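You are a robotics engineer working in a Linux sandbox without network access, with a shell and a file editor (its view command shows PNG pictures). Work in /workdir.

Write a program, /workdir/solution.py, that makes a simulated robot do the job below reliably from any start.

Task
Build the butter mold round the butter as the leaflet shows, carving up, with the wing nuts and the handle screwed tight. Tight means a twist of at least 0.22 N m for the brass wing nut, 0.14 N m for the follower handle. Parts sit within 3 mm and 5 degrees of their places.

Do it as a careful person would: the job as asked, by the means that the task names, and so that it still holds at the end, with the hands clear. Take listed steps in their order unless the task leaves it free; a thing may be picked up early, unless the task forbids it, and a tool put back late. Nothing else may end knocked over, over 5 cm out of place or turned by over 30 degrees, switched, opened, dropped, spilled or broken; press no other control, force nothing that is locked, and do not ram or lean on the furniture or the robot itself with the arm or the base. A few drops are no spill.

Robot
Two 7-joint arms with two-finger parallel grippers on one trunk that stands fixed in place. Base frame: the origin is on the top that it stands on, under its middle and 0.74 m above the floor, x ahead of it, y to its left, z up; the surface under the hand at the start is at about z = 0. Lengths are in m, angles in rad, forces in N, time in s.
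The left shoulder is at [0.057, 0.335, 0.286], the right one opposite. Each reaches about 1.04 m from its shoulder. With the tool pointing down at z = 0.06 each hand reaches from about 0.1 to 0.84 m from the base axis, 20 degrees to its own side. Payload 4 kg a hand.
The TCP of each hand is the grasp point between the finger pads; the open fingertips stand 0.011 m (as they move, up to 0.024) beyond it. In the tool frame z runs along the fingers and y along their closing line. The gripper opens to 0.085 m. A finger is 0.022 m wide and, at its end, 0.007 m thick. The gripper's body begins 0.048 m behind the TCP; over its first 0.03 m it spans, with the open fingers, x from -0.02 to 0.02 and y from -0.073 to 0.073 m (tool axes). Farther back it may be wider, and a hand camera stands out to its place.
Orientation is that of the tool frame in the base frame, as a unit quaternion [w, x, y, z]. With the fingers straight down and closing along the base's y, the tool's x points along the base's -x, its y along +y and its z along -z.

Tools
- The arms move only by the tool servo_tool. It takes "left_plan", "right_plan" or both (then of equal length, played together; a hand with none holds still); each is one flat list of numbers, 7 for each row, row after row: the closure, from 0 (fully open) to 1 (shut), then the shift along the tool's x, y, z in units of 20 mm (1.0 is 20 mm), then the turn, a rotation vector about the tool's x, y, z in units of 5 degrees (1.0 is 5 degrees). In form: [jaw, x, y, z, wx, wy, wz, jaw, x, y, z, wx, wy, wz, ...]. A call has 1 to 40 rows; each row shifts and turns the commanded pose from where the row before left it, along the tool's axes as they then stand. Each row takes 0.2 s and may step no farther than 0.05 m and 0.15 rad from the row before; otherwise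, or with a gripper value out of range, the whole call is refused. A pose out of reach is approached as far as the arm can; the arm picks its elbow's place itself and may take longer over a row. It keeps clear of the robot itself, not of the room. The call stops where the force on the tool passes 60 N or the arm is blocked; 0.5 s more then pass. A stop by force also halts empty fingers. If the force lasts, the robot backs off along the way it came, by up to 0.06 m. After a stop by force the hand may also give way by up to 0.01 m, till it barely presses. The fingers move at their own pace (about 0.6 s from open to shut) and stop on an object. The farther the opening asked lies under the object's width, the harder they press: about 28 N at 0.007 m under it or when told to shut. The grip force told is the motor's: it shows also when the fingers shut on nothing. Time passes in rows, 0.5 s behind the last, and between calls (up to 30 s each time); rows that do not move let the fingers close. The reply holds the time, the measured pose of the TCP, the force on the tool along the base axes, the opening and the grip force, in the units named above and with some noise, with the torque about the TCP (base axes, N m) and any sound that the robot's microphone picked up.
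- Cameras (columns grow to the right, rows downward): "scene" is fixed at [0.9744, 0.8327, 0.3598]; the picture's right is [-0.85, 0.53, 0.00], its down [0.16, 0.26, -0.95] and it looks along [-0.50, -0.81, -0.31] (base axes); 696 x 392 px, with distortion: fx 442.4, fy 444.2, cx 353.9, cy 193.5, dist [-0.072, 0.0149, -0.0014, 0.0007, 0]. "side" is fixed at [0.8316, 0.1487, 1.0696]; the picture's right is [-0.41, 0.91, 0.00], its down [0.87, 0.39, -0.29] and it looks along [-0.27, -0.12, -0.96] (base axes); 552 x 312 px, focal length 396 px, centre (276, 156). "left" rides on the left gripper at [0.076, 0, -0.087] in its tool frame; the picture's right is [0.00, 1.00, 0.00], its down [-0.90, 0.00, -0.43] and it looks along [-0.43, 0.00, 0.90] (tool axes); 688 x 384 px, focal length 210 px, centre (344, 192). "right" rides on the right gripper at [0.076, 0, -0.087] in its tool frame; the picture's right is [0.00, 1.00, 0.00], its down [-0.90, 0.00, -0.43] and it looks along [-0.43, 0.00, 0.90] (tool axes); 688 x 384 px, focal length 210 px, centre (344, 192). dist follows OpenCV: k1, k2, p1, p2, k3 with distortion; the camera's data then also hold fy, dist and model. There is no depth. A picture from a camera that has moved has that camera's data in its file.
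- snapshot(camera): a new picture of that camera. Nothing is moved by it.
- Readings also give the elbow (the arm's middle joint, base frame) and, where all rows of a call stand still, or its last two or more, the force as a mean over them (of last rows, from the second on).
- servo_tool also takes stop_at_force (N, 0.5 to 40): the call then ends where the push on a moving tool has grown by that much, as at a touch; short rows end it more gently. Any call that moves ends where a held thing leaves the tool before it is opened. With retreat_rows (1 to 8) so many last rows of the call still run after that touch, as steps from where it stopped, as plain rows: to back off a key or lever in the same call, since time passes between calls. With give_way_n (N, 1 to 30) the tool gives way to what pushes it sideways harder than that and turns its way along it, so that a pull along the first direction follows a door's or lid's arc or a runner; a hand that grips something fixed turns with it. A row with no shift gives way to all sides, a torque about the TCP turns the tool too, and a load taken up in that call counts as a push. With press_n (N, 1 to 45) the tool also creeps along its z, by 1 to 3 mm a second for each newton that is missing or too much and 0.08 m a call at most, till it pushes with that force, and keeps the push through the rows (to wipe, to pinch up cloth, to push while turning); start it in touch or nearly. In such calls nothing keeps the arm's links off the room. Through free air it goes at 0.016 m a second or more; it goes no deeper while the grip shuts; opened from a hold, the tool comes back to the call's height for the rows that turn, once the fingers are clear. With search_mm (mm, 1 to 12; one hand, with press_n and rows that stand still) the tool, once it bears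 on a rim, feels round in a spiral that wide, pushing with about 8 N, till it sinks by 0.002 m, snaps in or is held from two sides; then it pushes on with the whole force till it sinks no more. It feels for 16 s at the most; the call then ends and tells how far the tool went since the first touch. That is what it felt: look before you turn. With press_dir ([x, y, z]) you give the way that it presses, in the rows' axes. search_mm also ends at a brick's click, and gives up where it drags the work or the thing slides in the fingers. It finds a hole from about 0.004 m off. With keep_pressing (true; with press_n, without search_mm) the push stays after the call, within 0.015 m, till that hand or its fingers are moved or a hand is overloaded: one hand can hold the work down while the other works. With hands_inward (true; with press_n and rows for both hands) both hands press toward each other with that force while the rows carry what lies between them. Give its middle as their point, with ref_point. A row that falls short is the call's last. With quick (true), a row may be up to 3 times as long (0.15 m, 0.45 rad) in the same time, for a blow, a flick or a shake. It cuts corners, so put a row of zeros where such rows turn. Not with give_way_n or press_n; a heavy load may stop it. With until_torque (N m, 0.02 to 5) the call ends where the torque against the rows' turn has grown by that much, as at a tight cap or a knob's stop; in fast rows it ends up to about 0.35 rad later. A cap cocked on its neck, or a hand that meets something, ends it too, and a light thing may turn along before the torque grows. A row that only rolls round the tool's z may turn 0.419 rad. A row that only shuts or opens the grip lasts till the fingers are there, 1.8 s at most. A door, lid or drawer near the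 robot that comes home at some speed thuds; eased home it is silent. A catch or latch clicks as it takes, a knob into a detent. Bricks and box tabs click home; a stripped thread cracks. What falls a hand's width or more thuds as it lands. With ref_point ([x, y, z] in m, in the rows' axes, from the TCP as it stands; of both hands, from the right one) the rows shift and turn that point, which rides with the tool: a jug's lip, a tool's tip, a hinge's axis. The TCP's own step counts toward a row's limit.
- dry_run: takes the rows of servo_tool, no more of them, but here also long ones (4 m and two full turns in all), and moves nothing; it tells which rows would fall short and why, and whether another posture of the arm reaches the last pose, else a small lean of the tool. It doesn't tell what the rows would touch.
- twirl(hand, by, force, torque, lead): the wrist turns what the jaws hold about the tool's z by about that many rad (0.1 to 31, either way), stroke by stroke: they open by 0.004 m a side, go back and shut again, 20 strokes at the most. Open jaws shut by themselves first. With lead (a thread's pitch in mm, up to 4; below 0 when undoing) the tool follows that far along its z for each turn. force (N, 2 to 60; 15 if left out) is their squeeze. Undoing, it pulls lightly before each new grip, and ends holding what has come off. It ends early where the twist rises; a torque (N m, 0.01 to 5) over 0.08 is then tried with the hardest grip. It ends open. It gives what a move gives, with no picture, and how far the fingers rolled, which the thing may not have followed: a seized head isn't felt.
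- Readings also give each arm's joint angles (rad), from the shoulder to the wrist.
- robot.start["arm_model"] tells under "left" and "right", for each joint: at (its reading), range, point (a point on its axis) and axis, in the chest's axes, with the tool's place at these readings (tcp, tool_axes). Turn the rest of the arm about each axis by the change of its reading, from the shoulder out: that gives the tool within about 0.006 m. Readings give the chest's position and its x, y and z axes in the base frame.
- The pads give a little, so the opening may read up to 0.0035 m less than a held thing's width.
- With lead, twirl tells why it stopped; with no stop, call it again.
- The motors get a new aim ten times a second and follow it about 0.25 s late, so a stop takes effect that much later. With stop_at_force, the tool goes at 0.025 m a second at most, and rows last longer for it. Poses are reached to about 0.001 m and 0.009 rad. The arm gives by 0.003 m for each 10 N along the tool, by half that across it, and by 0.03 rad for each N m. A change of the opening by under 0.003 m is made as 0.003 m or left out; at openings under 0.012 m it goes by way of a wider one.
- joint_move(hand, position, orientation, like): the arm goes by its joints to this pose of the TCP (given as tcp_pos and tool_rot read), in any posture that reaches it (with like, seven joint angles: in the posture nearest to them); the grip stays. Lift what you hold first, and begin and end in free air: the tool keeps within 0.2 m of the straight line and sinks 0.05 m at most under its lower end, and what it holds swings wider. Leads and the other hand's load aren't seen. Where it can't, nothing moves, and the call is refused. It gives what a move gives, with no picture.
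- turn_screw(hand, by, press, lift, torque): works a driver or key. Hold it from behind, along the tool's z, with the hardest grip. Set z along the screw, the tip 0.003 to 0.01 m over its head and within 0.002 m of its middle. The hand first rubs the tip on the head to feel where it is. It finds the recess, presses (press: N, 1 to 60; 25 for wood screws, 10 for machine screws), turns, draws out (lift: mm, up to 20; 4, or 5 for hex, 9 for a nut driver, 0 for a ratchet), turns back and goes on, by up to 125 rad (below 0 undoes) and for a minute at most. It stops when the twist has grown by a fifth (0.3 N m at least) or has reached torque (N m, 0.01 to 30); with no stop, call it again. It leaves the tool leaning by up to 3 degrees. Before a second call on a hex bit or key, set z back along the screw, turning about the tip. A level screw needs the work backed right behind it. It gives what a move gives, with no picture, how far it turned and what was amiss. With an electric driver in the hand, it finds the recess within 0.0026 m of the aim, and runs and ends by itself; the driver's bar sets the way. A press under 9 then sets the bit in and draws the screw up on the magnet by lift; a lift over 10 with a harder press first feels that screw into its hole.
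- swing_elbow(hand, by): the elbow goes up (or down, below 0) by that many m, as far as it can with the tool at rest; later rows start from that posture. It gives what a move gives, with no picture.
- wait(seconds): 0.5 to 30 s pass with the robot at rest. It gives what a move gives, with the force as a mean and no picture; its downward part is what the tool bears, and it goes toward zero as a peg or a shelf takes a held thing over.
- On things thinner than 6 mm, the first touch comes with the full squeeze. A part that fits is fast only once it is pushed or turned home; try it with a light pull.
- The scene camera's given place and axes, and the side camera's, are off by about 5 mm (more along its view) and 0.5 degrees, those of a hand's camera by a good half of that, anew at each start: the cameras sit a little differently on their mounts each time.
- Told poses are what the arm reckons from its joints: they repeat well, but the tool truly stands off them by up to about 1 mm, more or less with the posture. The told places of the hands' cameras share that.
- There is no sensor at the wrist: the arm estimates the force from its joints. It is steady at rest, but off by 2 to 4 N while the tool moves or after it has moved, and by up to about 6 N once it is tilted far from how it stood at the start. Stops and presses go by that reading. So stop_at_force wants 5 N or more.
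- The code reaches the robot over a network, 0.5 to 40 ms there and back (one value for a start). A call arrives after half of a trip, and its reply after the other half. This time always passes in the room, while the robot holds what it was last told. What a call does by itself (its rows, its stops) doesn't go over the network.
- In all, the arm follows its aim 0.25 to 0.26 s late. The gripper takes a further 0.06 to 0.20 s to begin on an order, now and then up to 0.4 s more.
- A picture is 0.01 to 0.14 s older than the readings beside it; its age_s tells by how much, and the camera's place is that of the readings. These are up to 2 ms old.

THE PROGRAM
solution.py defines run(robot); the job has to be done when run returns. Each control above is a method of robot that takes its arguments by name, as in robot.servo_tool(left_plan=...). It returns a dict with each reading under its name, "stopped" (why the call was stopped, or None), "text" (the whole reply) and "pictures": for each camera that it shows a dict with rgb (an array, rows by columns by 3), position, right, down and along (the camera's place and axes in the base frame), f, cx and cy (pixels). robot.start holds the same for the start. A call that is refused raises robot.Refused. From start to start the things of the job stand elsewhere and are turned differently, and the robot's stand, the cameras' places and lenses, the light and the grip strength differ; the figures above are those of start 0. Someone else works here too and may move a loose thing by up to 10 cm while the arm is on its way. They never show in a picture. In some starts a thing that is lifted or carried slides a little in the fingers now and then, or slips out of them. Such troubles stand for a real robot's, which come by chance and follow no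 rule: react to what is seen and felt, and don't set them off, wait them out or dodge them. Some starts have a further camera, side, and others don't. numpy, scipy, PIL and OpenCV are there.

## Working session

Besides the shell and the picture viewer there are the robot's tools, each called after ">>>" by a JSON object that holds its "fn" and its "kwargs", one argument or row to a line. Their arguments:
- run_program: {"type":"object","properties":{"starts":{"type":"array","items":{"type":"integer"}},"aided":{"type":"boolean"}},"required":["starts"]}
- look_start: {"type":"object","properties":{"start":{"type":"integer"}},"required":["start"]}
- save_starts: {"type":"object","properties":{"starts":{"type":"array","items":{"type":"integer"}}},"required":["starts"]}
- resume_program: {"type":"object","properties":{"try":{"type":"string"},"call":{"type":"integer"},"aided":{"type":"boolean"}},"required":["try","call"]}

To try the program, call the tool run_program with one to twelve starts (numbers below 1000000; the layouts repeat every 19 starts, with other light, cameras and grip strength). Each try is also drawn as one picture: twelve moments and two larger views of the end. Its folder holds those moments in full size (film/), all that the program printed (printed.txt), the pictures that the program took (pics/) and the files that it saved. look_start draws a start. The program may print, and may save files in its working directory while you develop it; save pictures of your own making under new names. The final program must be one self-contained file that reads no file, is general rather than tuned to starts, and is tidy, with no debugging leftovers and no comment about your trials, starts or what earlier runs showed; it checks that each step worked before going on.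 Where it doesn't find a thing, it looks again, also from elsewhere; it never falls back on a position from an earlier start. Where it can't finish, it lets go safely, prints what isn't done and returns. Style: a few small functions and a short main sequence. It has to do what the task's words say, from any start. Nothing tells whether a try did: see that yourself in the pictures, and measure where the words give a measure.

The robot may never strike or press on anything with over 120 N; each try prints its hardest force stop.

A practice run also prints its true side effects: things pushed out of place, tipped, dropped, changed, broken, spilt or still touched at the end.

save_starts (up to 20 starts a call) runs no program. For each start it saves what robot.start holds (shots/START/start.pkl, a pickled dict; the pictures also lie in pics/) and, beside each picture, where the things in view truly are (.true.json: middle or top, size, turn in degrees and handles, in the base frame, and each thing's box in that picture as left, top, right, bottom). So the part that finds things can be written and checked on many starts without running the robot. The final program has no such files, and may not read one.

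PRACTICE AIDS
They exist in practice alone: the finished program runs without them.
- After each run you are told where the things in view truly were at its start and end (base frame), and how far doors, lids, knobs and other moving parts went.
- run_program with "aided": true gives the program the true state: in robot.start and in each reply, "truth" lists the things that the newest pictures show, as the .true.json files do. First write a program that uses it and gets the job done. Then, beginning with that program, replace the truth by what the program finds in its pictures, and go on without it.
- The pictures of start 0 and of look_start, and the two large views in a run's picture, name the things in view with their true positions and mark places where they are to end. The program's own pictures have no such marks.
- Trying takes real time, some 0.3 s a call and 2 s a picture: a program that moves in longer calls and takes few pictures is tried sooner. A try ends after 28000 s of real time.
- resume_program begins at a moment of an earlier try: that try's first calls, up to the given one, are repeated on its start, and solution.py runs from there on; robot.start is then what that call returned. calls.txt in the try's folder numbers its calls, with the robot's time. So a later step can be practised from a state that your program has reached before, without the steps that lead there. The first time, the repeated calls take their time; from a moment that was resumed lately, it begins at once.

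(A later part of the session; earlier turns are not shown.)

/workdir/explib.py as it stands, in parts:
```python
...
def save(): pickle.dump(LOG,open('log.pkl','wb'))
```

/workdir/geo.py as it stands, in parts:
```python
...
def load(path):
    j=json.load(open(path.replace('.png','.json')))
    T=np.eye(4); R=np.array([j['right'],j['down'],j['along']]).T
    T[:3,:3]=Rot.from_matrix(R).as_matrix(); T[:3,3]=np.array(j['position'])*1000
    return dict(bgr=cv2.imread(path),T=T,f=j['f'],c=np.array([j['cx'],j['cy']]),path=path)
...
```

View /workdir/v/a.png

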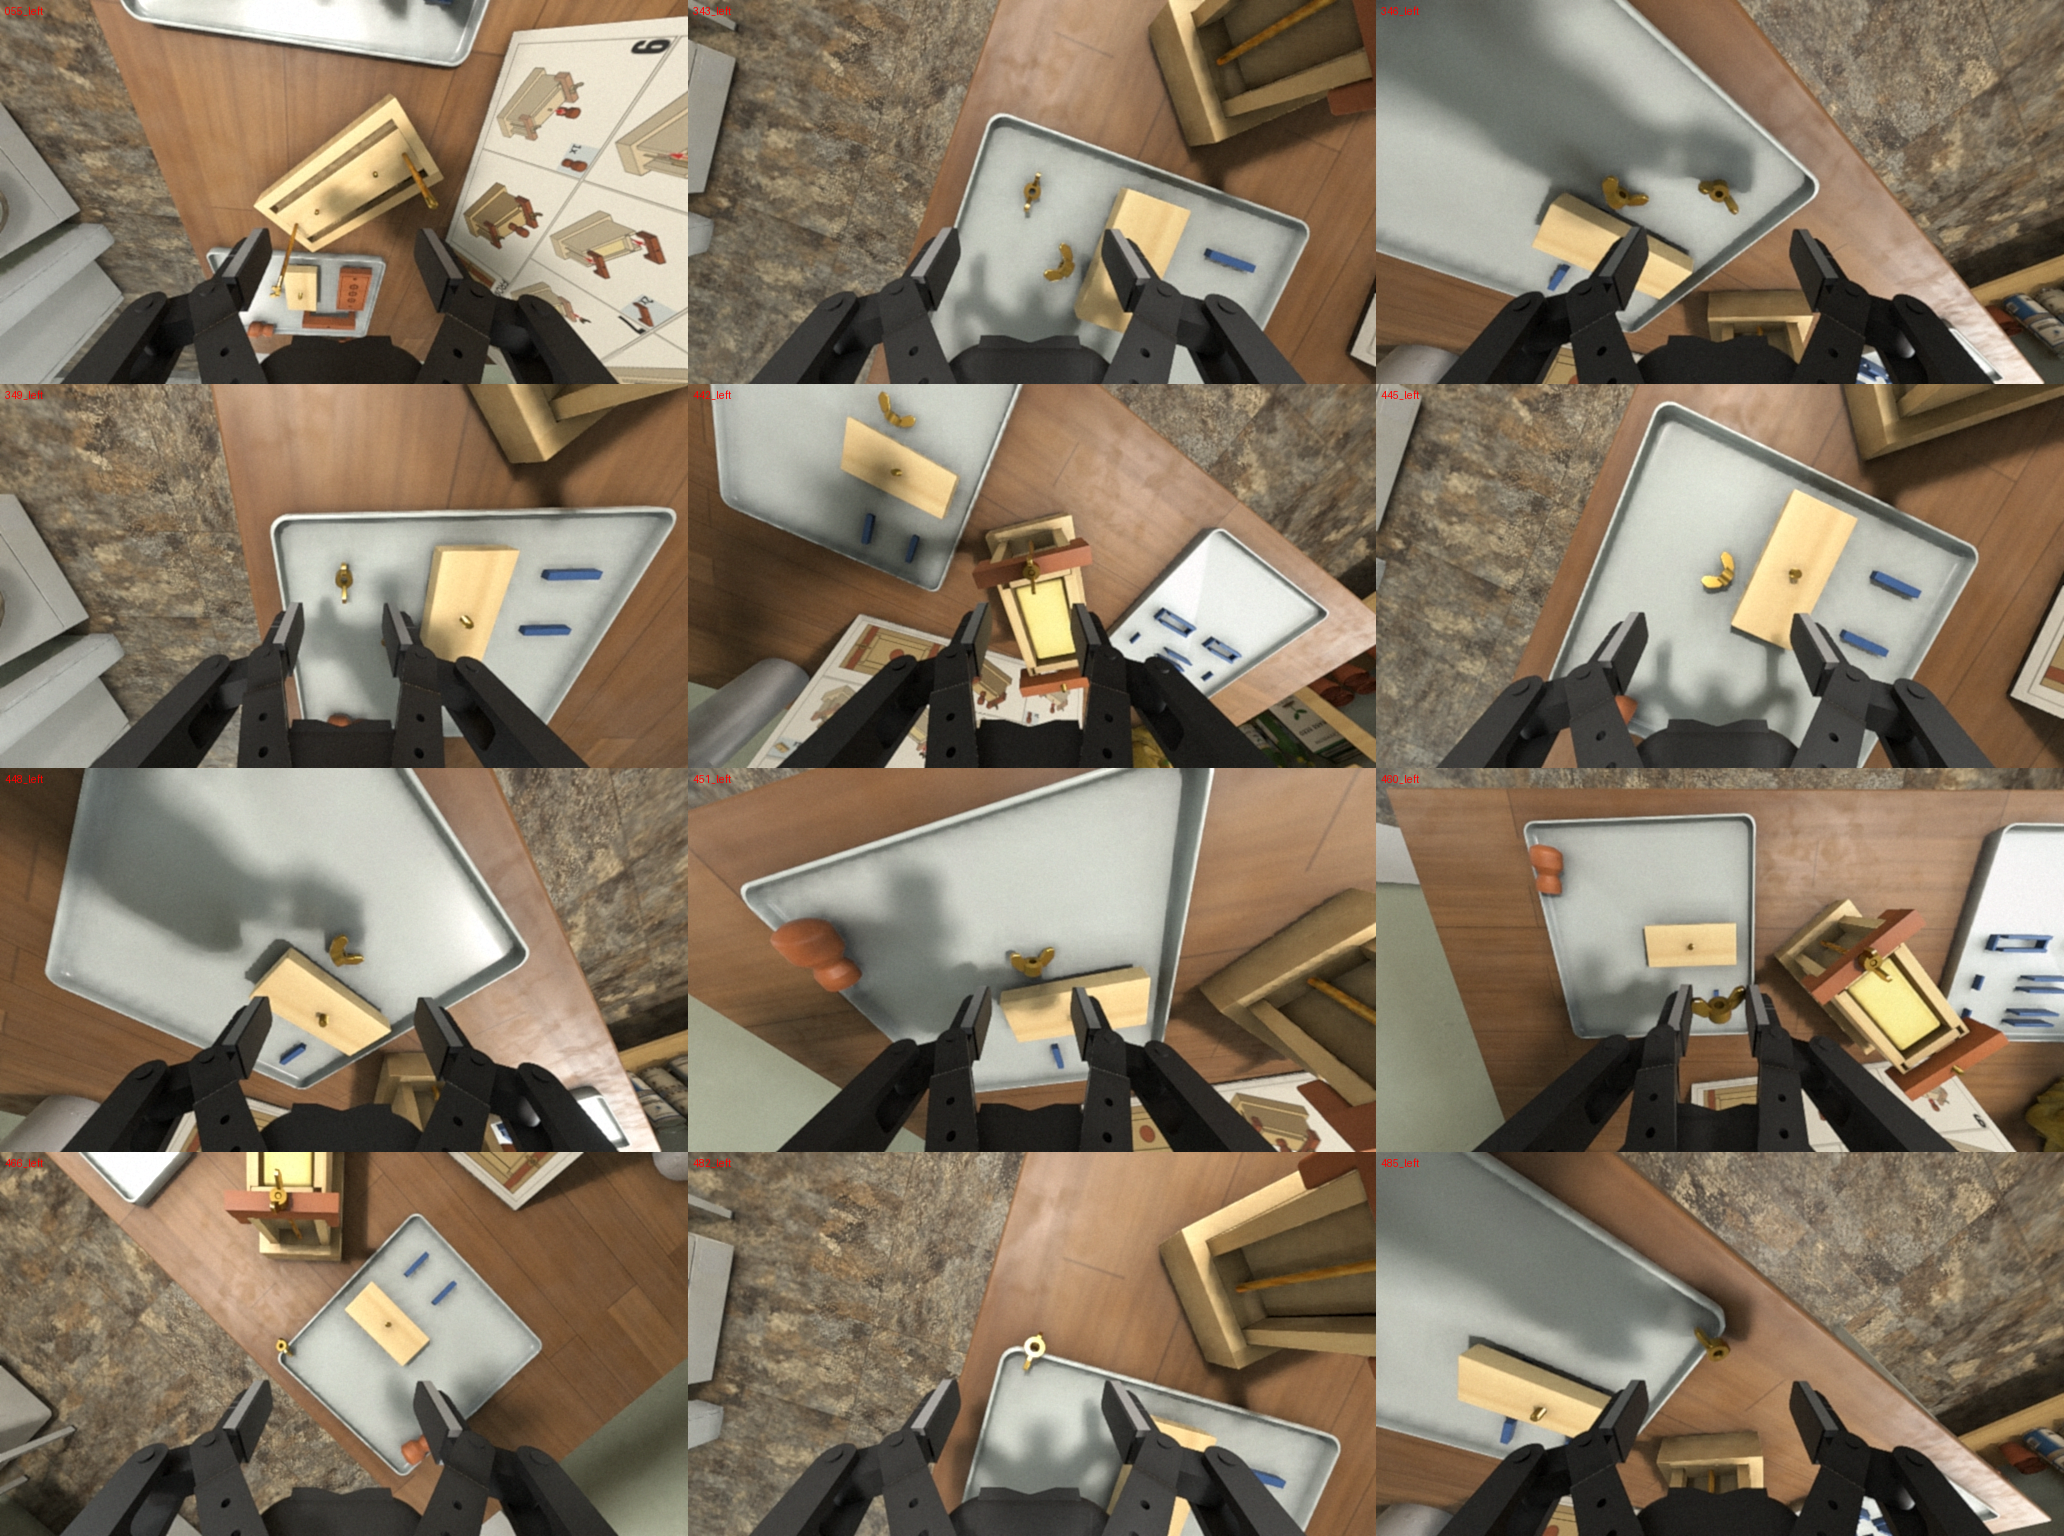

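```bash
cd /workdir; cat > /tmp/t.py <<'E'
from PIL import Image, ImageDraw
import glob, json, numpy as np
names=['466','469','472','475','478','482','485','488','497','501','514','517','520','529','545','549','552','560','705','708']
W=Image.new('RGB',(360*5,360*4))
for i,n in enumerate(names):
    im=Image.open(f'runs/044_start405/pics/{n}_left.png').convert('RGB')
    j=json.load(open(f'runs/044_start405/pics/{n}_left.json'))
    p=np.array([.663,.133,.015])-np.array(j['position'])
    u=j['cx']+j['f']*p@j['right']/(p@j['along']); v=j['cy']+j['f']*p@j['down']/(p@j['along'])
    im=im.crop((int(u-45),int(v-45),int(u+45),int(v+45))).resize((360,360),Image.BICUBIC)
    ImageDraw.Draw(im).text((5,5),n,fill=(255,0,0))
    W.paste(im,((i%5)*360,(i//5)*360))
W.save('v/a.png')
E
python /tmp/t.py; cat src/c_arm.py
```

```text
# ---------------------------------------------------------------- arms

DOWN = np.diag([-1., 1, -1, 1])
UPPER_ARM, FOREARM, HAND = 421, 314, 309.5
TOUCH, WIDE_OPEN = 6, 85.3


def tool_at(x, y, z, yaw=0., tilt=0.):
    """A tool pose with the fingers down and the camera toward the yaw's -x; a tilt above zero lowers the camera."""
    return frame(x, y, z, yaw, -tilt) @ DOWN


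def tool_numbers(pose):
    return np.r_[pose[:3, 3], Rotation.from_matrix((pose @ DOWN)[:3, :3]).as_euler("ZYX", degrees=True)]


def raised(pose, height):
    return frame(z=height) @ pose


def camera_pose(picture):
    pose = frame(*picture["position"] * 1000)
    axes = [picture[axis] for axis in ("right", "down", "along")]
    pose[:3, :3] = Rotation.from_matrix(np.transpose(axes)).as_matrix()
    return pose


@functools.cache
def hand_shape(opening):
    """The gripper with its camera and the wrist."""
    camera = apply(frame(76, 0, -87, pitch=-25.5), box(-22, 22, -22, 22, -26, 2))
    wrist = turned([(47, -105), (47, -300)]), box(0, 75, -45, 45, -190, -150)
    return Shape([*gripper_pieces(opening), camera, *wrist], spacing=4)


class Arm:
    """One arm with its gripper and camera."""

    def __init__(self, robot, side):
        self.robot, self.side, self.sign = robot, side, 1 if side == "left" else -1
        self.shoulder = np.array([57, 335 * self.sign, 286])
        self.reading = robot.start
        self.aim, self.jaw = self.tool, 0.
        self.mount = self.told_mount = inv(self.tool) @ camera_pose(robot.start["pictures"][side])
        self.table_hue = None
        self.held = self.grip = self.in_hand = self.origin = None

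    def call(self, control, **arguments):
        try:
            self.reading = getattr(self.robot, control)(**arguments)
        except self.robot.Refused as refusal:
            raise Trouble(f"a move was refused: {refusal}")

    def read(self, name):
        return np.array(self.reading[f"{self.side}_{name}"], float)

    @property
    def tool(self):
        pose = frame(*self.read("tcp_pos") * 1000)
        pose[:3, :3] = Rotation.from_quat(np.roll(self.read("tool_rot"), -1)).as_matrix()
        return pose

    @property
    def opening(self):
        return float(self.read("grip_width")) * 1000

    @property
    def gripping(self):
        """Whether the fingers press at about the held part's width."""
        return bool(self.held and self.read("finger_force") > 1.5
                    and max(2, self.grip.width - 5) < self.opening < self.grip.width + 3)

    def outward(self, pose):
        """The direction from the shoulder to a pose."""
        return heading(pose[:3, 3] - self.shoulder)

    def posture(self, pose):
        """The elbow's place and bend, the wrist's bend and the last joint's angle at a tool pose."""
        fingers = pose[:3, 2]
        span = pose[:3, 3] - HAND * fingers - self.shoulder
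        across, length = unit(np.cross(span, fingers)), np.linalg.norm(span)
        cosine = min(1, (UPPER_ARM ** 2 + length ** 2 - FOREARM ** 2) / (2 * UPPER_ARM * length))
        upper = UPPER_ARM * (cosine * unit(span) + np.sqrt(1 - cosine ** 2) * np.cross(unit(span), across))
        roll = heading((-across @ pose[:3, 1], -across @ pose[:3, 0]))
        return self.shoulder + upper, angle_between(upper, span - upper), angle_between(span - upper, fingers), roll

    def strain(self, pose):
        """Zero for an easy posture; one where a joint nears its end or the elbow swings far out or in."""
        elbow, bend, wrist, roll = self.posture(pose)
        return sum(max(0, (value - easy) / (limit - easy)) ** 2 for value, easy, limit in [
            (elbow[1] * self.sign, 540, 640), (elbow[1] * self.sign, 130, 40), (bend, 120, 140), (bend, 35, 15),
            (wrist, 32, 17), (wrist, 100, 115), (abs(roll), 110, 170)])

    def reaches(self, pose):
        """Whether the hand gets over a place with its fingers down."""
        return self.posture(tool_at(*pose[:2, 3], 190))[1] > 25

    def path(self, goals):
        """Poses a row apart through the goals, turning the way that the last joint allows."""
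        poses, last, roll = [], self.aim, self.sign * np.degrees(self.read("joint angles")[6])
        for goal in goals:
            start = tool_numbers(last)
            change = tool_numbers(goal) - start
            change[3] = wrap(change[3])
            roll += wrap(self.outward(goal) - self.outward(last)) - change[3]
            if abs(roll) > 180 and abs(change[3]) > 15:
                change[3], roll = change[3] + roll - wrap(roll), wrap(roll)
            count = int(max(np.linalg.norm(change[:3]) / 40, np.linalg.norm(change[3:]) / 7.5)) + 1
            poses += [frame(*start + change * (i + 1) / count) @ DOWN for i in range(count)]
            last = goal
        return poses

    def rows(self, poses):
        steps = [to_twist(inv(a) @ b) / (20, 20, 20, 5, 5, 5) for a, b in zip([self.aim] + poses, poses)]
        return {f"{self.side}_plan": [float(number) for step in steps for number in (self.jaw, *step)]}

    def play(self, poses, **options):
        """Runs through the poses; false if the arm was stopped on the way."""
        for first in range(0, len(poses), 40):
            part = poses[first:first + 40]
            self.call("servo_tool", **self.rows(part), **options)
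            miss = to_twist(inv(part[-1]) @ self.tool)
            if self.reading["stopped"] or np.linalg.norm(miss[:3]) > 8 or np.linalg.norm(miss[3:]) > 3:
                self.aim = self.tool
                return False
            self.aim = part[-1]
        return True

    def move(self, *goals):
        if not self.play(self.path(goals)):
            raise Trouble(f"the {self.side} arm {self.reading['stopped'] or 'fell short'}")

    def feel_to(self, *goals, force=TOUCH):
        """Moves till it touches something; returns how far above the goal it ended."""
        self.play(self.path(goals), stop_at_force=force)
        return self.tool[2, 3] - goals[-1][2, 3]

    def set_opening(self, opening):
        """The fingers go to this opening with the next move."""
        self.jaw = float(np.clip(1 - opening / WIDE_OPEN, 0, 1))

    def work_fingers(self, opening):
        self.set_opening(opening)
        self.play([self.aim] * 3)

    def lowest(self, pose):
        """How far the hand, and what it holds, hang below the TCP at a pose."""
        points = np.vstack(hand_shape(0).pieces + ([apply(self.in_hand, self.held.shape.points)] if self.held else []))
        return -(points @ pose[2, :3]).min()

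    def travel(self, goal, height):
        """Goes up, over and down, passing with everything above a height; a slanted hand is righted on the way."""
        if self.read("joint angles")[1] < -.15:
            self.unwind()
        slanted = [pose for pose in (self.aim, goal) if pose[2, 2] > -.92]
        level = height + max(self.lowest(pose) for pose in [self.aim, goal] + [DOWN] * len(slanted))
        first, last = (raised(pose, max(0, level - pose[2, 3])) for pose in (self.aim, goal))
        midway = [tool_at(*(first + last)[:3, 3] / 2, tool_numbers(pose)[3]) for pose in slanted]
        self.move(first, *midway, last, goal)

    def unwind(self):
        """High in free air, turns the shoulder back from the mirrored posture, in which its first joint runs out."""
        self.play(self.path([raised(self.aim, max(0, 260 - self.aim[2, 3]))]))
        self.move(tool_at(430, 380 * self.sign, 380, 180))
        log("unwind", self.read("joint angles"))
        self.call("joint_move", hand=self.side, position=self.read("tcp_pos").tolist(),
                  orientation=self.read("tool_rot").tolist(), like=[0, .3, 0, 1.5, 0, 1.3, 0])
        log("unwound", self.read("joint angles"), self.reading["stopped"])
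        self.rest()

    def settle(self, goal, point):
        """Comes down on a goal till the point, which rides with the tool, stands true: tiny steps stick."""
        aim = goal
        for _ in range(3):
            self.feel_to(raised(aim, 6), aim)
            miss = to_twist(inv(frame(*point)) @ self.tool @ inv(goal) @ frame(*point))
            if np.linalg.norm(miss[:2]) < .3 and abs(miss[5]) < .2:
                break
            aim = frame(*point) @ frame(*-miss[:2], yaw=-miss[5]) @ inv(frame(*point)) @ aim

    def rest(self):
        """A pause, after which the arm aims at where it is."""
        self.call("wait", seconds=.5)
        self.aim = self.tool

    def look(self):
        self.rest()
        picture = self.robot.snapshot(camera=self.side)["pictures"][self.side]
        tool = self.tool
        tool[:3, :3] = (camera_pose(picture) @ inv(self.told_mount))[:3, :3]
        self.aim = tool
        if self.held:
            self.held.pose = tool @ self.in_hand
        return View(picture, tool, self.opening, self)

    def facing(self, point, distance, yaw, tilt):
        """The tool pose from which the camera looks straight at a point."""
        eye = tool_at(0, 0, 0, yaw, tilt) @ self.told_mount
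        return tool_at(*(point - apply(eye, (0, 0, distance))), yaw, tilt)
```

View /workdir/v/a.png

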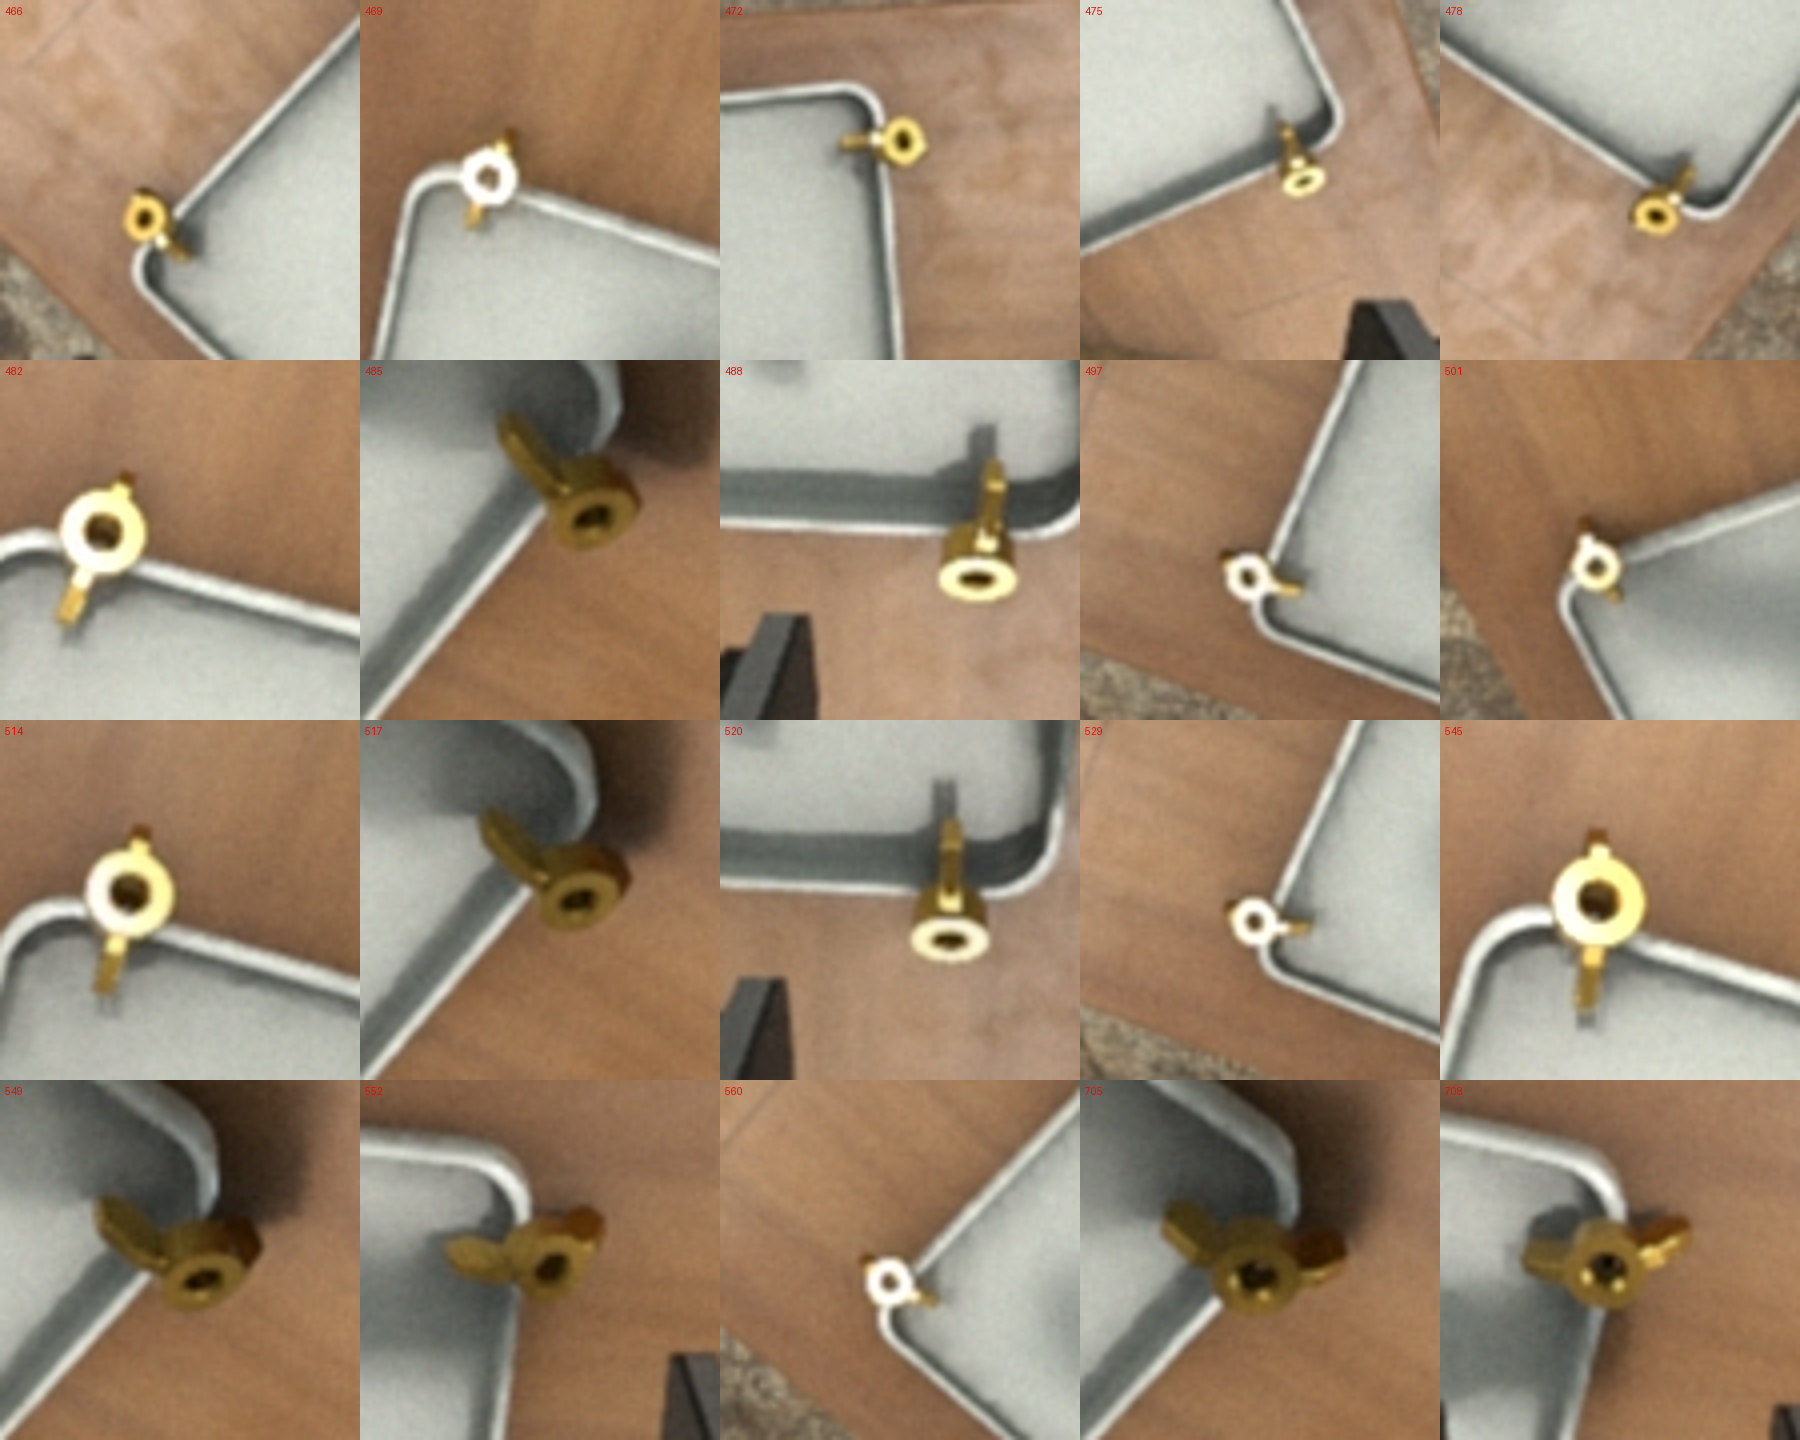

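```bash
cd /workdir; cat src/a_geometry.py; cat dev.py src/dev.py 2>/dev/null | head -150; cat mk.py; ls *.py
```

```text
"""Builds the butter mold round the butter, in the order that its leaflet shows.

Lengths are in mm and angles in degrees; a pose is a 4 x 4 matrix in the robot's base frame.
Parts are found by fitting their edges to the pictures of the hand cameras.
"""
import collections
import contextlib
import functools
import itertools
import typing

import cv2
import numpy as np
from scipy.spatial import ConvexHull
from scipy.spatial.transform import Rotation


class Trouble(Exception):
    """A step did not work."""


# ---------------------------------------------------------------- poses

def frame(x=0., y=0., z=0., yaw=0., pitch=0., roll=0.):
    pose = np.eye(4)
    pose[:3, :3] = Rotation.from_euler("ZYX", [yaw, pitch, roll], degrees=True).as_matrix()
    pose[:3, 3] = x, y, z
    return pose


def from_twist(twist):
    """The pose for a shift and a rotation vector."""
    pose = frame(*twist[:3])
    pose[:3, :3] = Rotation.from_rotvec(twist[3:], degrees=True).as_matrix()
    return pose


def to_twist(pose):
    return np.r_[pose[:3, 3], Rotation.from_matrix(pose[:3, :3]).as_rotvec(degrees=True)]


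def apply(pose, points):
    return np.asarray(points, float) @ pose[:3, :3].T + pose[:3, 3]


def heading(vector):
    return np.degrees(np.arctan2(vector[1], vector[0]))


def wrap(angle, period=360):
    return (angle + period / 2) % period - period / 2


def unit(vectors):
    return vectors / np.maximum(np.linalg.norm(vectors, axis=-1, keepdims=True), 1e-9)


def angle_between(a, b):
    return np.degrees(np.arccos(np.clip(unit(a) @ unit(b), -1, 1)))


def apart(a, b):
    """The level distance between two poses."""
    return np.linalg.norm(a[:2, 3] - b[:2, 3])


inv = np.linalg.inv


# ---------------------------------------------------------------- shapes

def box(x0, x1, y0, y1, z0, z1):
    return np.array(list(itertools.product((x0, x1), (y0, y1), (z0, z1))), float)


def rounded(corners, radius):
    """A piece grown by that radius all round."""
    ways = unit(np.array([way for way in itertools.product((-1., 0, 1), repeat=3) if any(way)]))
    return (corners[:, None] + radius * ways).reshape(-1, 3)


def turned(profile, x=0.):
    """A piece turned on a lathe, from (radius, height) pairs."""
    angles = np.radians(np.arange(0, 360, 15))
    return np.array([(x + r * np.cos(a), r * np.sin(a), z) for r, z in profile for a in angles])


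def mirrored(piece, axis=0):
    return [piece, piece * (1 - 2 * np.eye(3)[axis])]


class Shape:
    """A union of convex pieces, with sample points along its edges."""

    def __init__(self, pieces, holes=(), spacing=2.5):
        hulls = [ConvexHull(piece) for piece in pieces]
        self.pieces = pieces
        self.solids = [np.unique(hull.equations.round(5), axis=0) for hull in hulls]
        edges = []
        for hull, own in zip(hulls, self.solids):
            samples = np.array(list(self.edge_samples(hull, spacing)))
            for solid in self.solids:
                if solid is not own:
                    samples = samples[depth_outside(solid, samples[:, 0]) > .02]
            edges.append(samples)
        for (x, z, radius), a in itertools.product(holes, np.radians(np.arange(0, 360, 24))):
            out = np.array([np.cos(a), np.sin(a), 0])
            edges.append([[radius * out + (x, 0, z), (-out[1], out[0], 0), (0, 0, 1), -out]])
        self.points, self.tangents, self.face_a, self.face_b = np.concatenate(edges).transpose(1, 0, 2)
        self.core = self.points - 2.5 * unit(self.face_a + self.face_b)
        self.points = self.points - EDGE_ROUNDING * unit(self.face_a + self.face_b)
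        self.low, self.high = np.vstack(pieces).min(0), np.vstack(pieces).max(0)
        self.middle = (self.low + self.high) / 2

    @staticmethod
    def edge_samples(hull, spacing):
        """Yields a point, the tangent and the normals of the two faces that meet there."""
        normals = hull.equations[:, :3]
        for i, corner in np.ndindex(hull.neighbors.shape):
            j = hull.neighbors[i, corner]
            if j > i and normals[i] @ normals[j] < .9999:
                a, b = hull.points[np.delete(hull.simplices[i], corner)]
                count = max(1, int(np.linalg.norm(b - a) / spacing))
                for t in (np.arange(count) + .5) / count:
                    yield a + t * (b - a), unit(b - a), normals[i], normals[j]

    def distance(self, points):
        """How far points lie outside (at least), or inside when below zero."""
        return np.min([depth_outside(solid, points) for solid in self.solids], axis=0)

    def hides(self, eye, points):
        hidden = np.zeros(len(points), bool)
        for solid in self.solids:
            slope = (points - eye) @ solid[:, :3].T
            cut = -(solid[:, :3] @ eye + solid[:, 3] + .35) / np.where(slope == 0, 1e-9, slope)
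            hidden |= np.where(slope < 0, cut, 0).max(1) < np.where(slope >= 0, cut, 1).min(1, initial=1)
        return hidden


def depth_outside(solid, points):
    return (points @ solid[:, :3].T + solid[:, 3]).max(1)


def tray(rim):
    return Shape([box(-146, 146, -136, 136, 0, 4), *mirrored(box(146, 150, -132, 132, 0, rim)),
                  *mirrored(box(-142, 142, 136, 140, 0, rim), 1)], spacing=6)


EDGE_ROUNDING = .25
STUD_X, STUD_TOP, WALL_TOP = 83, 124, 100
WING = [(5.5, 9.5), (7, 3), (10.5, 3.5), (18, 12), (18, 17), (16, 19.6), (13, 20), (11, 18.5)]

# Each part has its origin in the middle of its underside, its length along x and its top toward z.
SHAPES = {
    "base": Shape([box(-105, 105, -56, 56, 0, 16), box(-92.5, 92.5, -28.7, 28.7, 16, 30),
                   *mirrored(box(-92.5, 92.5, 41.3, 56, 16, 30), 1), *mirrored(box(92.5, 105, -56, 56, 16, 30)),
                   *mirrored(turned([(2.8, 30), (3, 123), (2, STUD_TOP)], STUD_X)),
                   *mirrored(turned([(3.1, 30), (3.1, 36), (2.1, 37)], 45))]),
    "plate": Shape([box(-59.5, 59.5, -28, 28, 0, 12)], holes=[(-45, 12, 3.6), (45, 12, 3.6)]),
    "butter": Shape([rounded(box(-52, 52, -23, 23, 3, 49), 3)]),
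    "side board": Shape([box(-92, 92, -6, -2, 0, 84), box(-60.2, 60.2, -2, 6, 0, 84),
                         *mirrored(box(73.2, 92, -2, 6, 0, 84))]),
    "end board": Shape([box(-32.3, 32.3, -6, 6, 0, 70)]),
    "yoke": Shape([box(-56, 56, -9, 9, 16, 32), *mirrored(box(42, 56, -9, 9, 0, 16))], holes=[(0, 32, 3.9)]),
    "wing nut": Shape([turned([(8, 0), (8, 9.5)]),
                       *mirrored(np.array([(x, y, z) for x, z in WING for y in (-2.1, 2.1)]))],
                      holes=[(0, 9.5, 3)], spacing=1.5),
    "follower": Shape([box(-59.5, 59.5, -28, 28, 0, 16), turned([(3.5, 16), (3.5, 25), (2.5, 26)])]),
    "handle": Shape([turned([(13, 0), (13, 12), (10, 21)]),
                     turned([(10, 21), (16, 30), (16, 47), (9, 52), (3, 53)])]),
    "tray": tray(18),
}

# The block by which a part can be held from any side: the height of its middle, and its half sizes.
BLOCKS = {
    "plate": (6, (59.5, 28, 6)),
    "butter": (26, (55, 26, 26)),
    "side board": (42, (92, 6, 42)),
    "end board": (35, (32.5, 6, 35)),
    "yoke": (24, (56, 9, 8)),
    "follower": (8, (59.5, 28, 8)),
}
# ---------------------------------------------------------------- DEV ONLY
import pickle, base64, traceback, zlib
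np.set_printoptions(precision=2, suppress=True, linewidth=220)
_N = [0, 0]; _VIEWS = []; _B = [None]; _T = [None]
def log(*a):
    with open("log.txt", "a") as f:
        print(_N[0], '%d' % _N[1], *[round(float(x), 2) if isinstance(x, (float, np.floating)) else x for x in a], file=f)
class _Robot:
    def __init__(s, r): s.r = r; s.start = r.start; s.Refused = r.Refused
    def __getattr__(s, name):
        def f(**k):
            out = getattr(s.r, name)(**k); _N[0] += 1; _N[1] = out.get('t', _N[1])
            side = k.get("hand") or ("left" if "left_plan" in k else "right" if "right_plan" in k else None)
            with open("calls.log", "a") as fh:
                print(_N[0], name, {a: (len(b) // 7 if "plan" in a else b) for a, b in k.items()}, file=fh, end=" ")
                if side and side + "_tcp_pos" in out:
                    print("p", np.array(out[side + "_tcp_pos"]) * 1000, "F", out[side + "_force"], "T", out[side + "_torque"], "w", round(out[side + "_grip_width"] * 1000, 1), out[side + "_finger_force"],
                          "q7", out[side + "_joint angles"][6], "STOP " + str(out["stopped"]) if out["stopped"] else "", file=fh, end="")
                print(file=fh)
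            if name == "snapshot": _T[0] = out.get("truth")
            with open("texts.log", "a") as fh: print("==", _N[0], name, "\n", out.get("text"), file=fh)
            return out
        return f
def _flat(t):
    return dict(vars(t)) | dict(step=t.step and (*t.step[:5], t.step[5] and tuple(t.step[5]), t.step[6]))
def _state(b):
    return dict(n=_N[0], arms=[{k: v for k, v in vars(a).items() if k not in ("robot", "reading", "held", "grip")} | {"held": b.things.index(a.held) if a.held else None} for a in b.arms],
                loose=[_flat(t) for t in b.loose], mold=[_flat(t) for t in b.mold], rest={k: v for k, v in vars(b).items() if k not in ("arms", "loose", "mold", "failed_grips", "lost", "in_work")})
def _thing(d):
    t = Thing(d["kind"], d["pose"]); vars(t).update(d); t.step = d.get("step") and Step(*d["step"][:5], d["step"][5] and Thread(*d["step"][5]), d["step"][6]); return t
def _restore(b, st):
    b.loose, b.mold = [list(map(_thing, st[k])) for k in ("loose", "mold")]; vars(b).update(st["rest"]); _N[0] = st["n"]
    for a, d in zip(b.arms, st["arms"]):
        vars(a).update(d); a.held = None if d["held"] is None else b.things[d["held"]]
_look = Arm.look
def _logged_look(self):
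    v = _look(self)
    pic = dict(v.picture); pic["rgb"] = cv2.imencode(".png", pic["rgb"])[1]
    with open("views.pkl", "ab") as f: pickle.dump(dict(n=_N[0], side=self.side, picture=pic, tool=v.tool, opening=self.opening, state=_state(_B[0]), truth=_T[0]), f)
    return v
Arm.look = _logged_look
RESUME = None
def run(robot):
    robot = _Robot(robot)
    if "pictures" not in robot.start or "left" not in robot.start["pictures"] or RESUME:
        robot.start = dict(robot.start); robot.start["pictures"] = {s: dict(position=np.zeros(3), right=[1, 0, 0], down=[0, 1, 0], along=[0, 0, 1]) for s in ("left", "right")}
        if "left_tcp_pos" not in robot.start: robot.start.update({k: v for k, v in robot.r.wait(seconds=.5).items() if k != "pictures"}); extra = 1
        else: extra = 0
    bench = _B[0] = Bench(robot); first = 0
    if RESUME:
        first, st = pickle.loads(zlib.decompress(base64.b64decode(RESUME))); _restore(bench, st); _N[0] += extra
    STEPS = [lambda b: b.set_up()] + [lambda b, s=s: do(b, s) for s in LEAFLET] + [inspect]
    if "SCRIPT" in globals(): STEPS = STEPS[:1] + [lambda b, k=k: SCRIPT(b, k) for k in range(8)]
    try:
        for i in range(first, min(len(STEPS), LAST)):
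            log("STEP", i); pickle.dump((i, _state(bench)), open(f"state{i}.pkl", "wb"))
            STEPS[i](bench)
        log("STEP", i + 1); pickle.dump((i + 1, _state(bench)), open(f"state{i + 1}.pkl", "wb"))
    except Exception as e:
        log(traceback.format_exc()); print("FAILED", repr(e))
    if LAST > 12:
        free_hands(bench)
        for arm in bench.arms: bench.withdraw(arm)
    print(bench.faults)
LAST = 99
"""mk.py [run step] [LAST=n] [extra.py]: dev build; with run+step embeds that state for resume_program."""
import sys,subprocess,base64,zlib,pickle
args=sys.argv[1:];extra=[a for a in args if a.endswith('.py')];sets=[a for a in args if '=' in a];pos=[a for a in args if a not in extra+sets]
subprocess.run([sys.executable,'build.py','dev.py']+extra)
with open('solution.py','a') as f:
    for s in sets: f.write('\n'+s+'\n')
    if pos:
        raw=open(f'runs/{pos[0]}/state{pos[1]}.pkl','rb').read()
        f.write('\nRESUME=%r\n'%base64.b64encode(zlib.compress(raw)));print('resume at call',pickle.loads(raw)[1]['n'])
import py_compile;py_compile.compile('solution.py',doraise=True)
at.py
build.py
core.py
dev.py
ds.py
dv.py
ed.py
ends.py
exp.py
exp2.py
exp_screw.py
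explib.py
fin.py
geo.py
jq.py
lg.py
lr.py
meas.py
mk.py
mont.py
slips.py
solution.py
t_b.py
t_crop.py
t_h2.py
t_h3.py
t_held.py
t_hunt.py
t_o.py
t_plan.py
t_plan2.py
t_posture.py
t_refit.py
t_search.py
t_spot.py
t_stock.py
t_stock2.py
t_strain.py
t_tight.py
truth.py
tv.py
x_drop.py
x_end.py
x_rim.py
```

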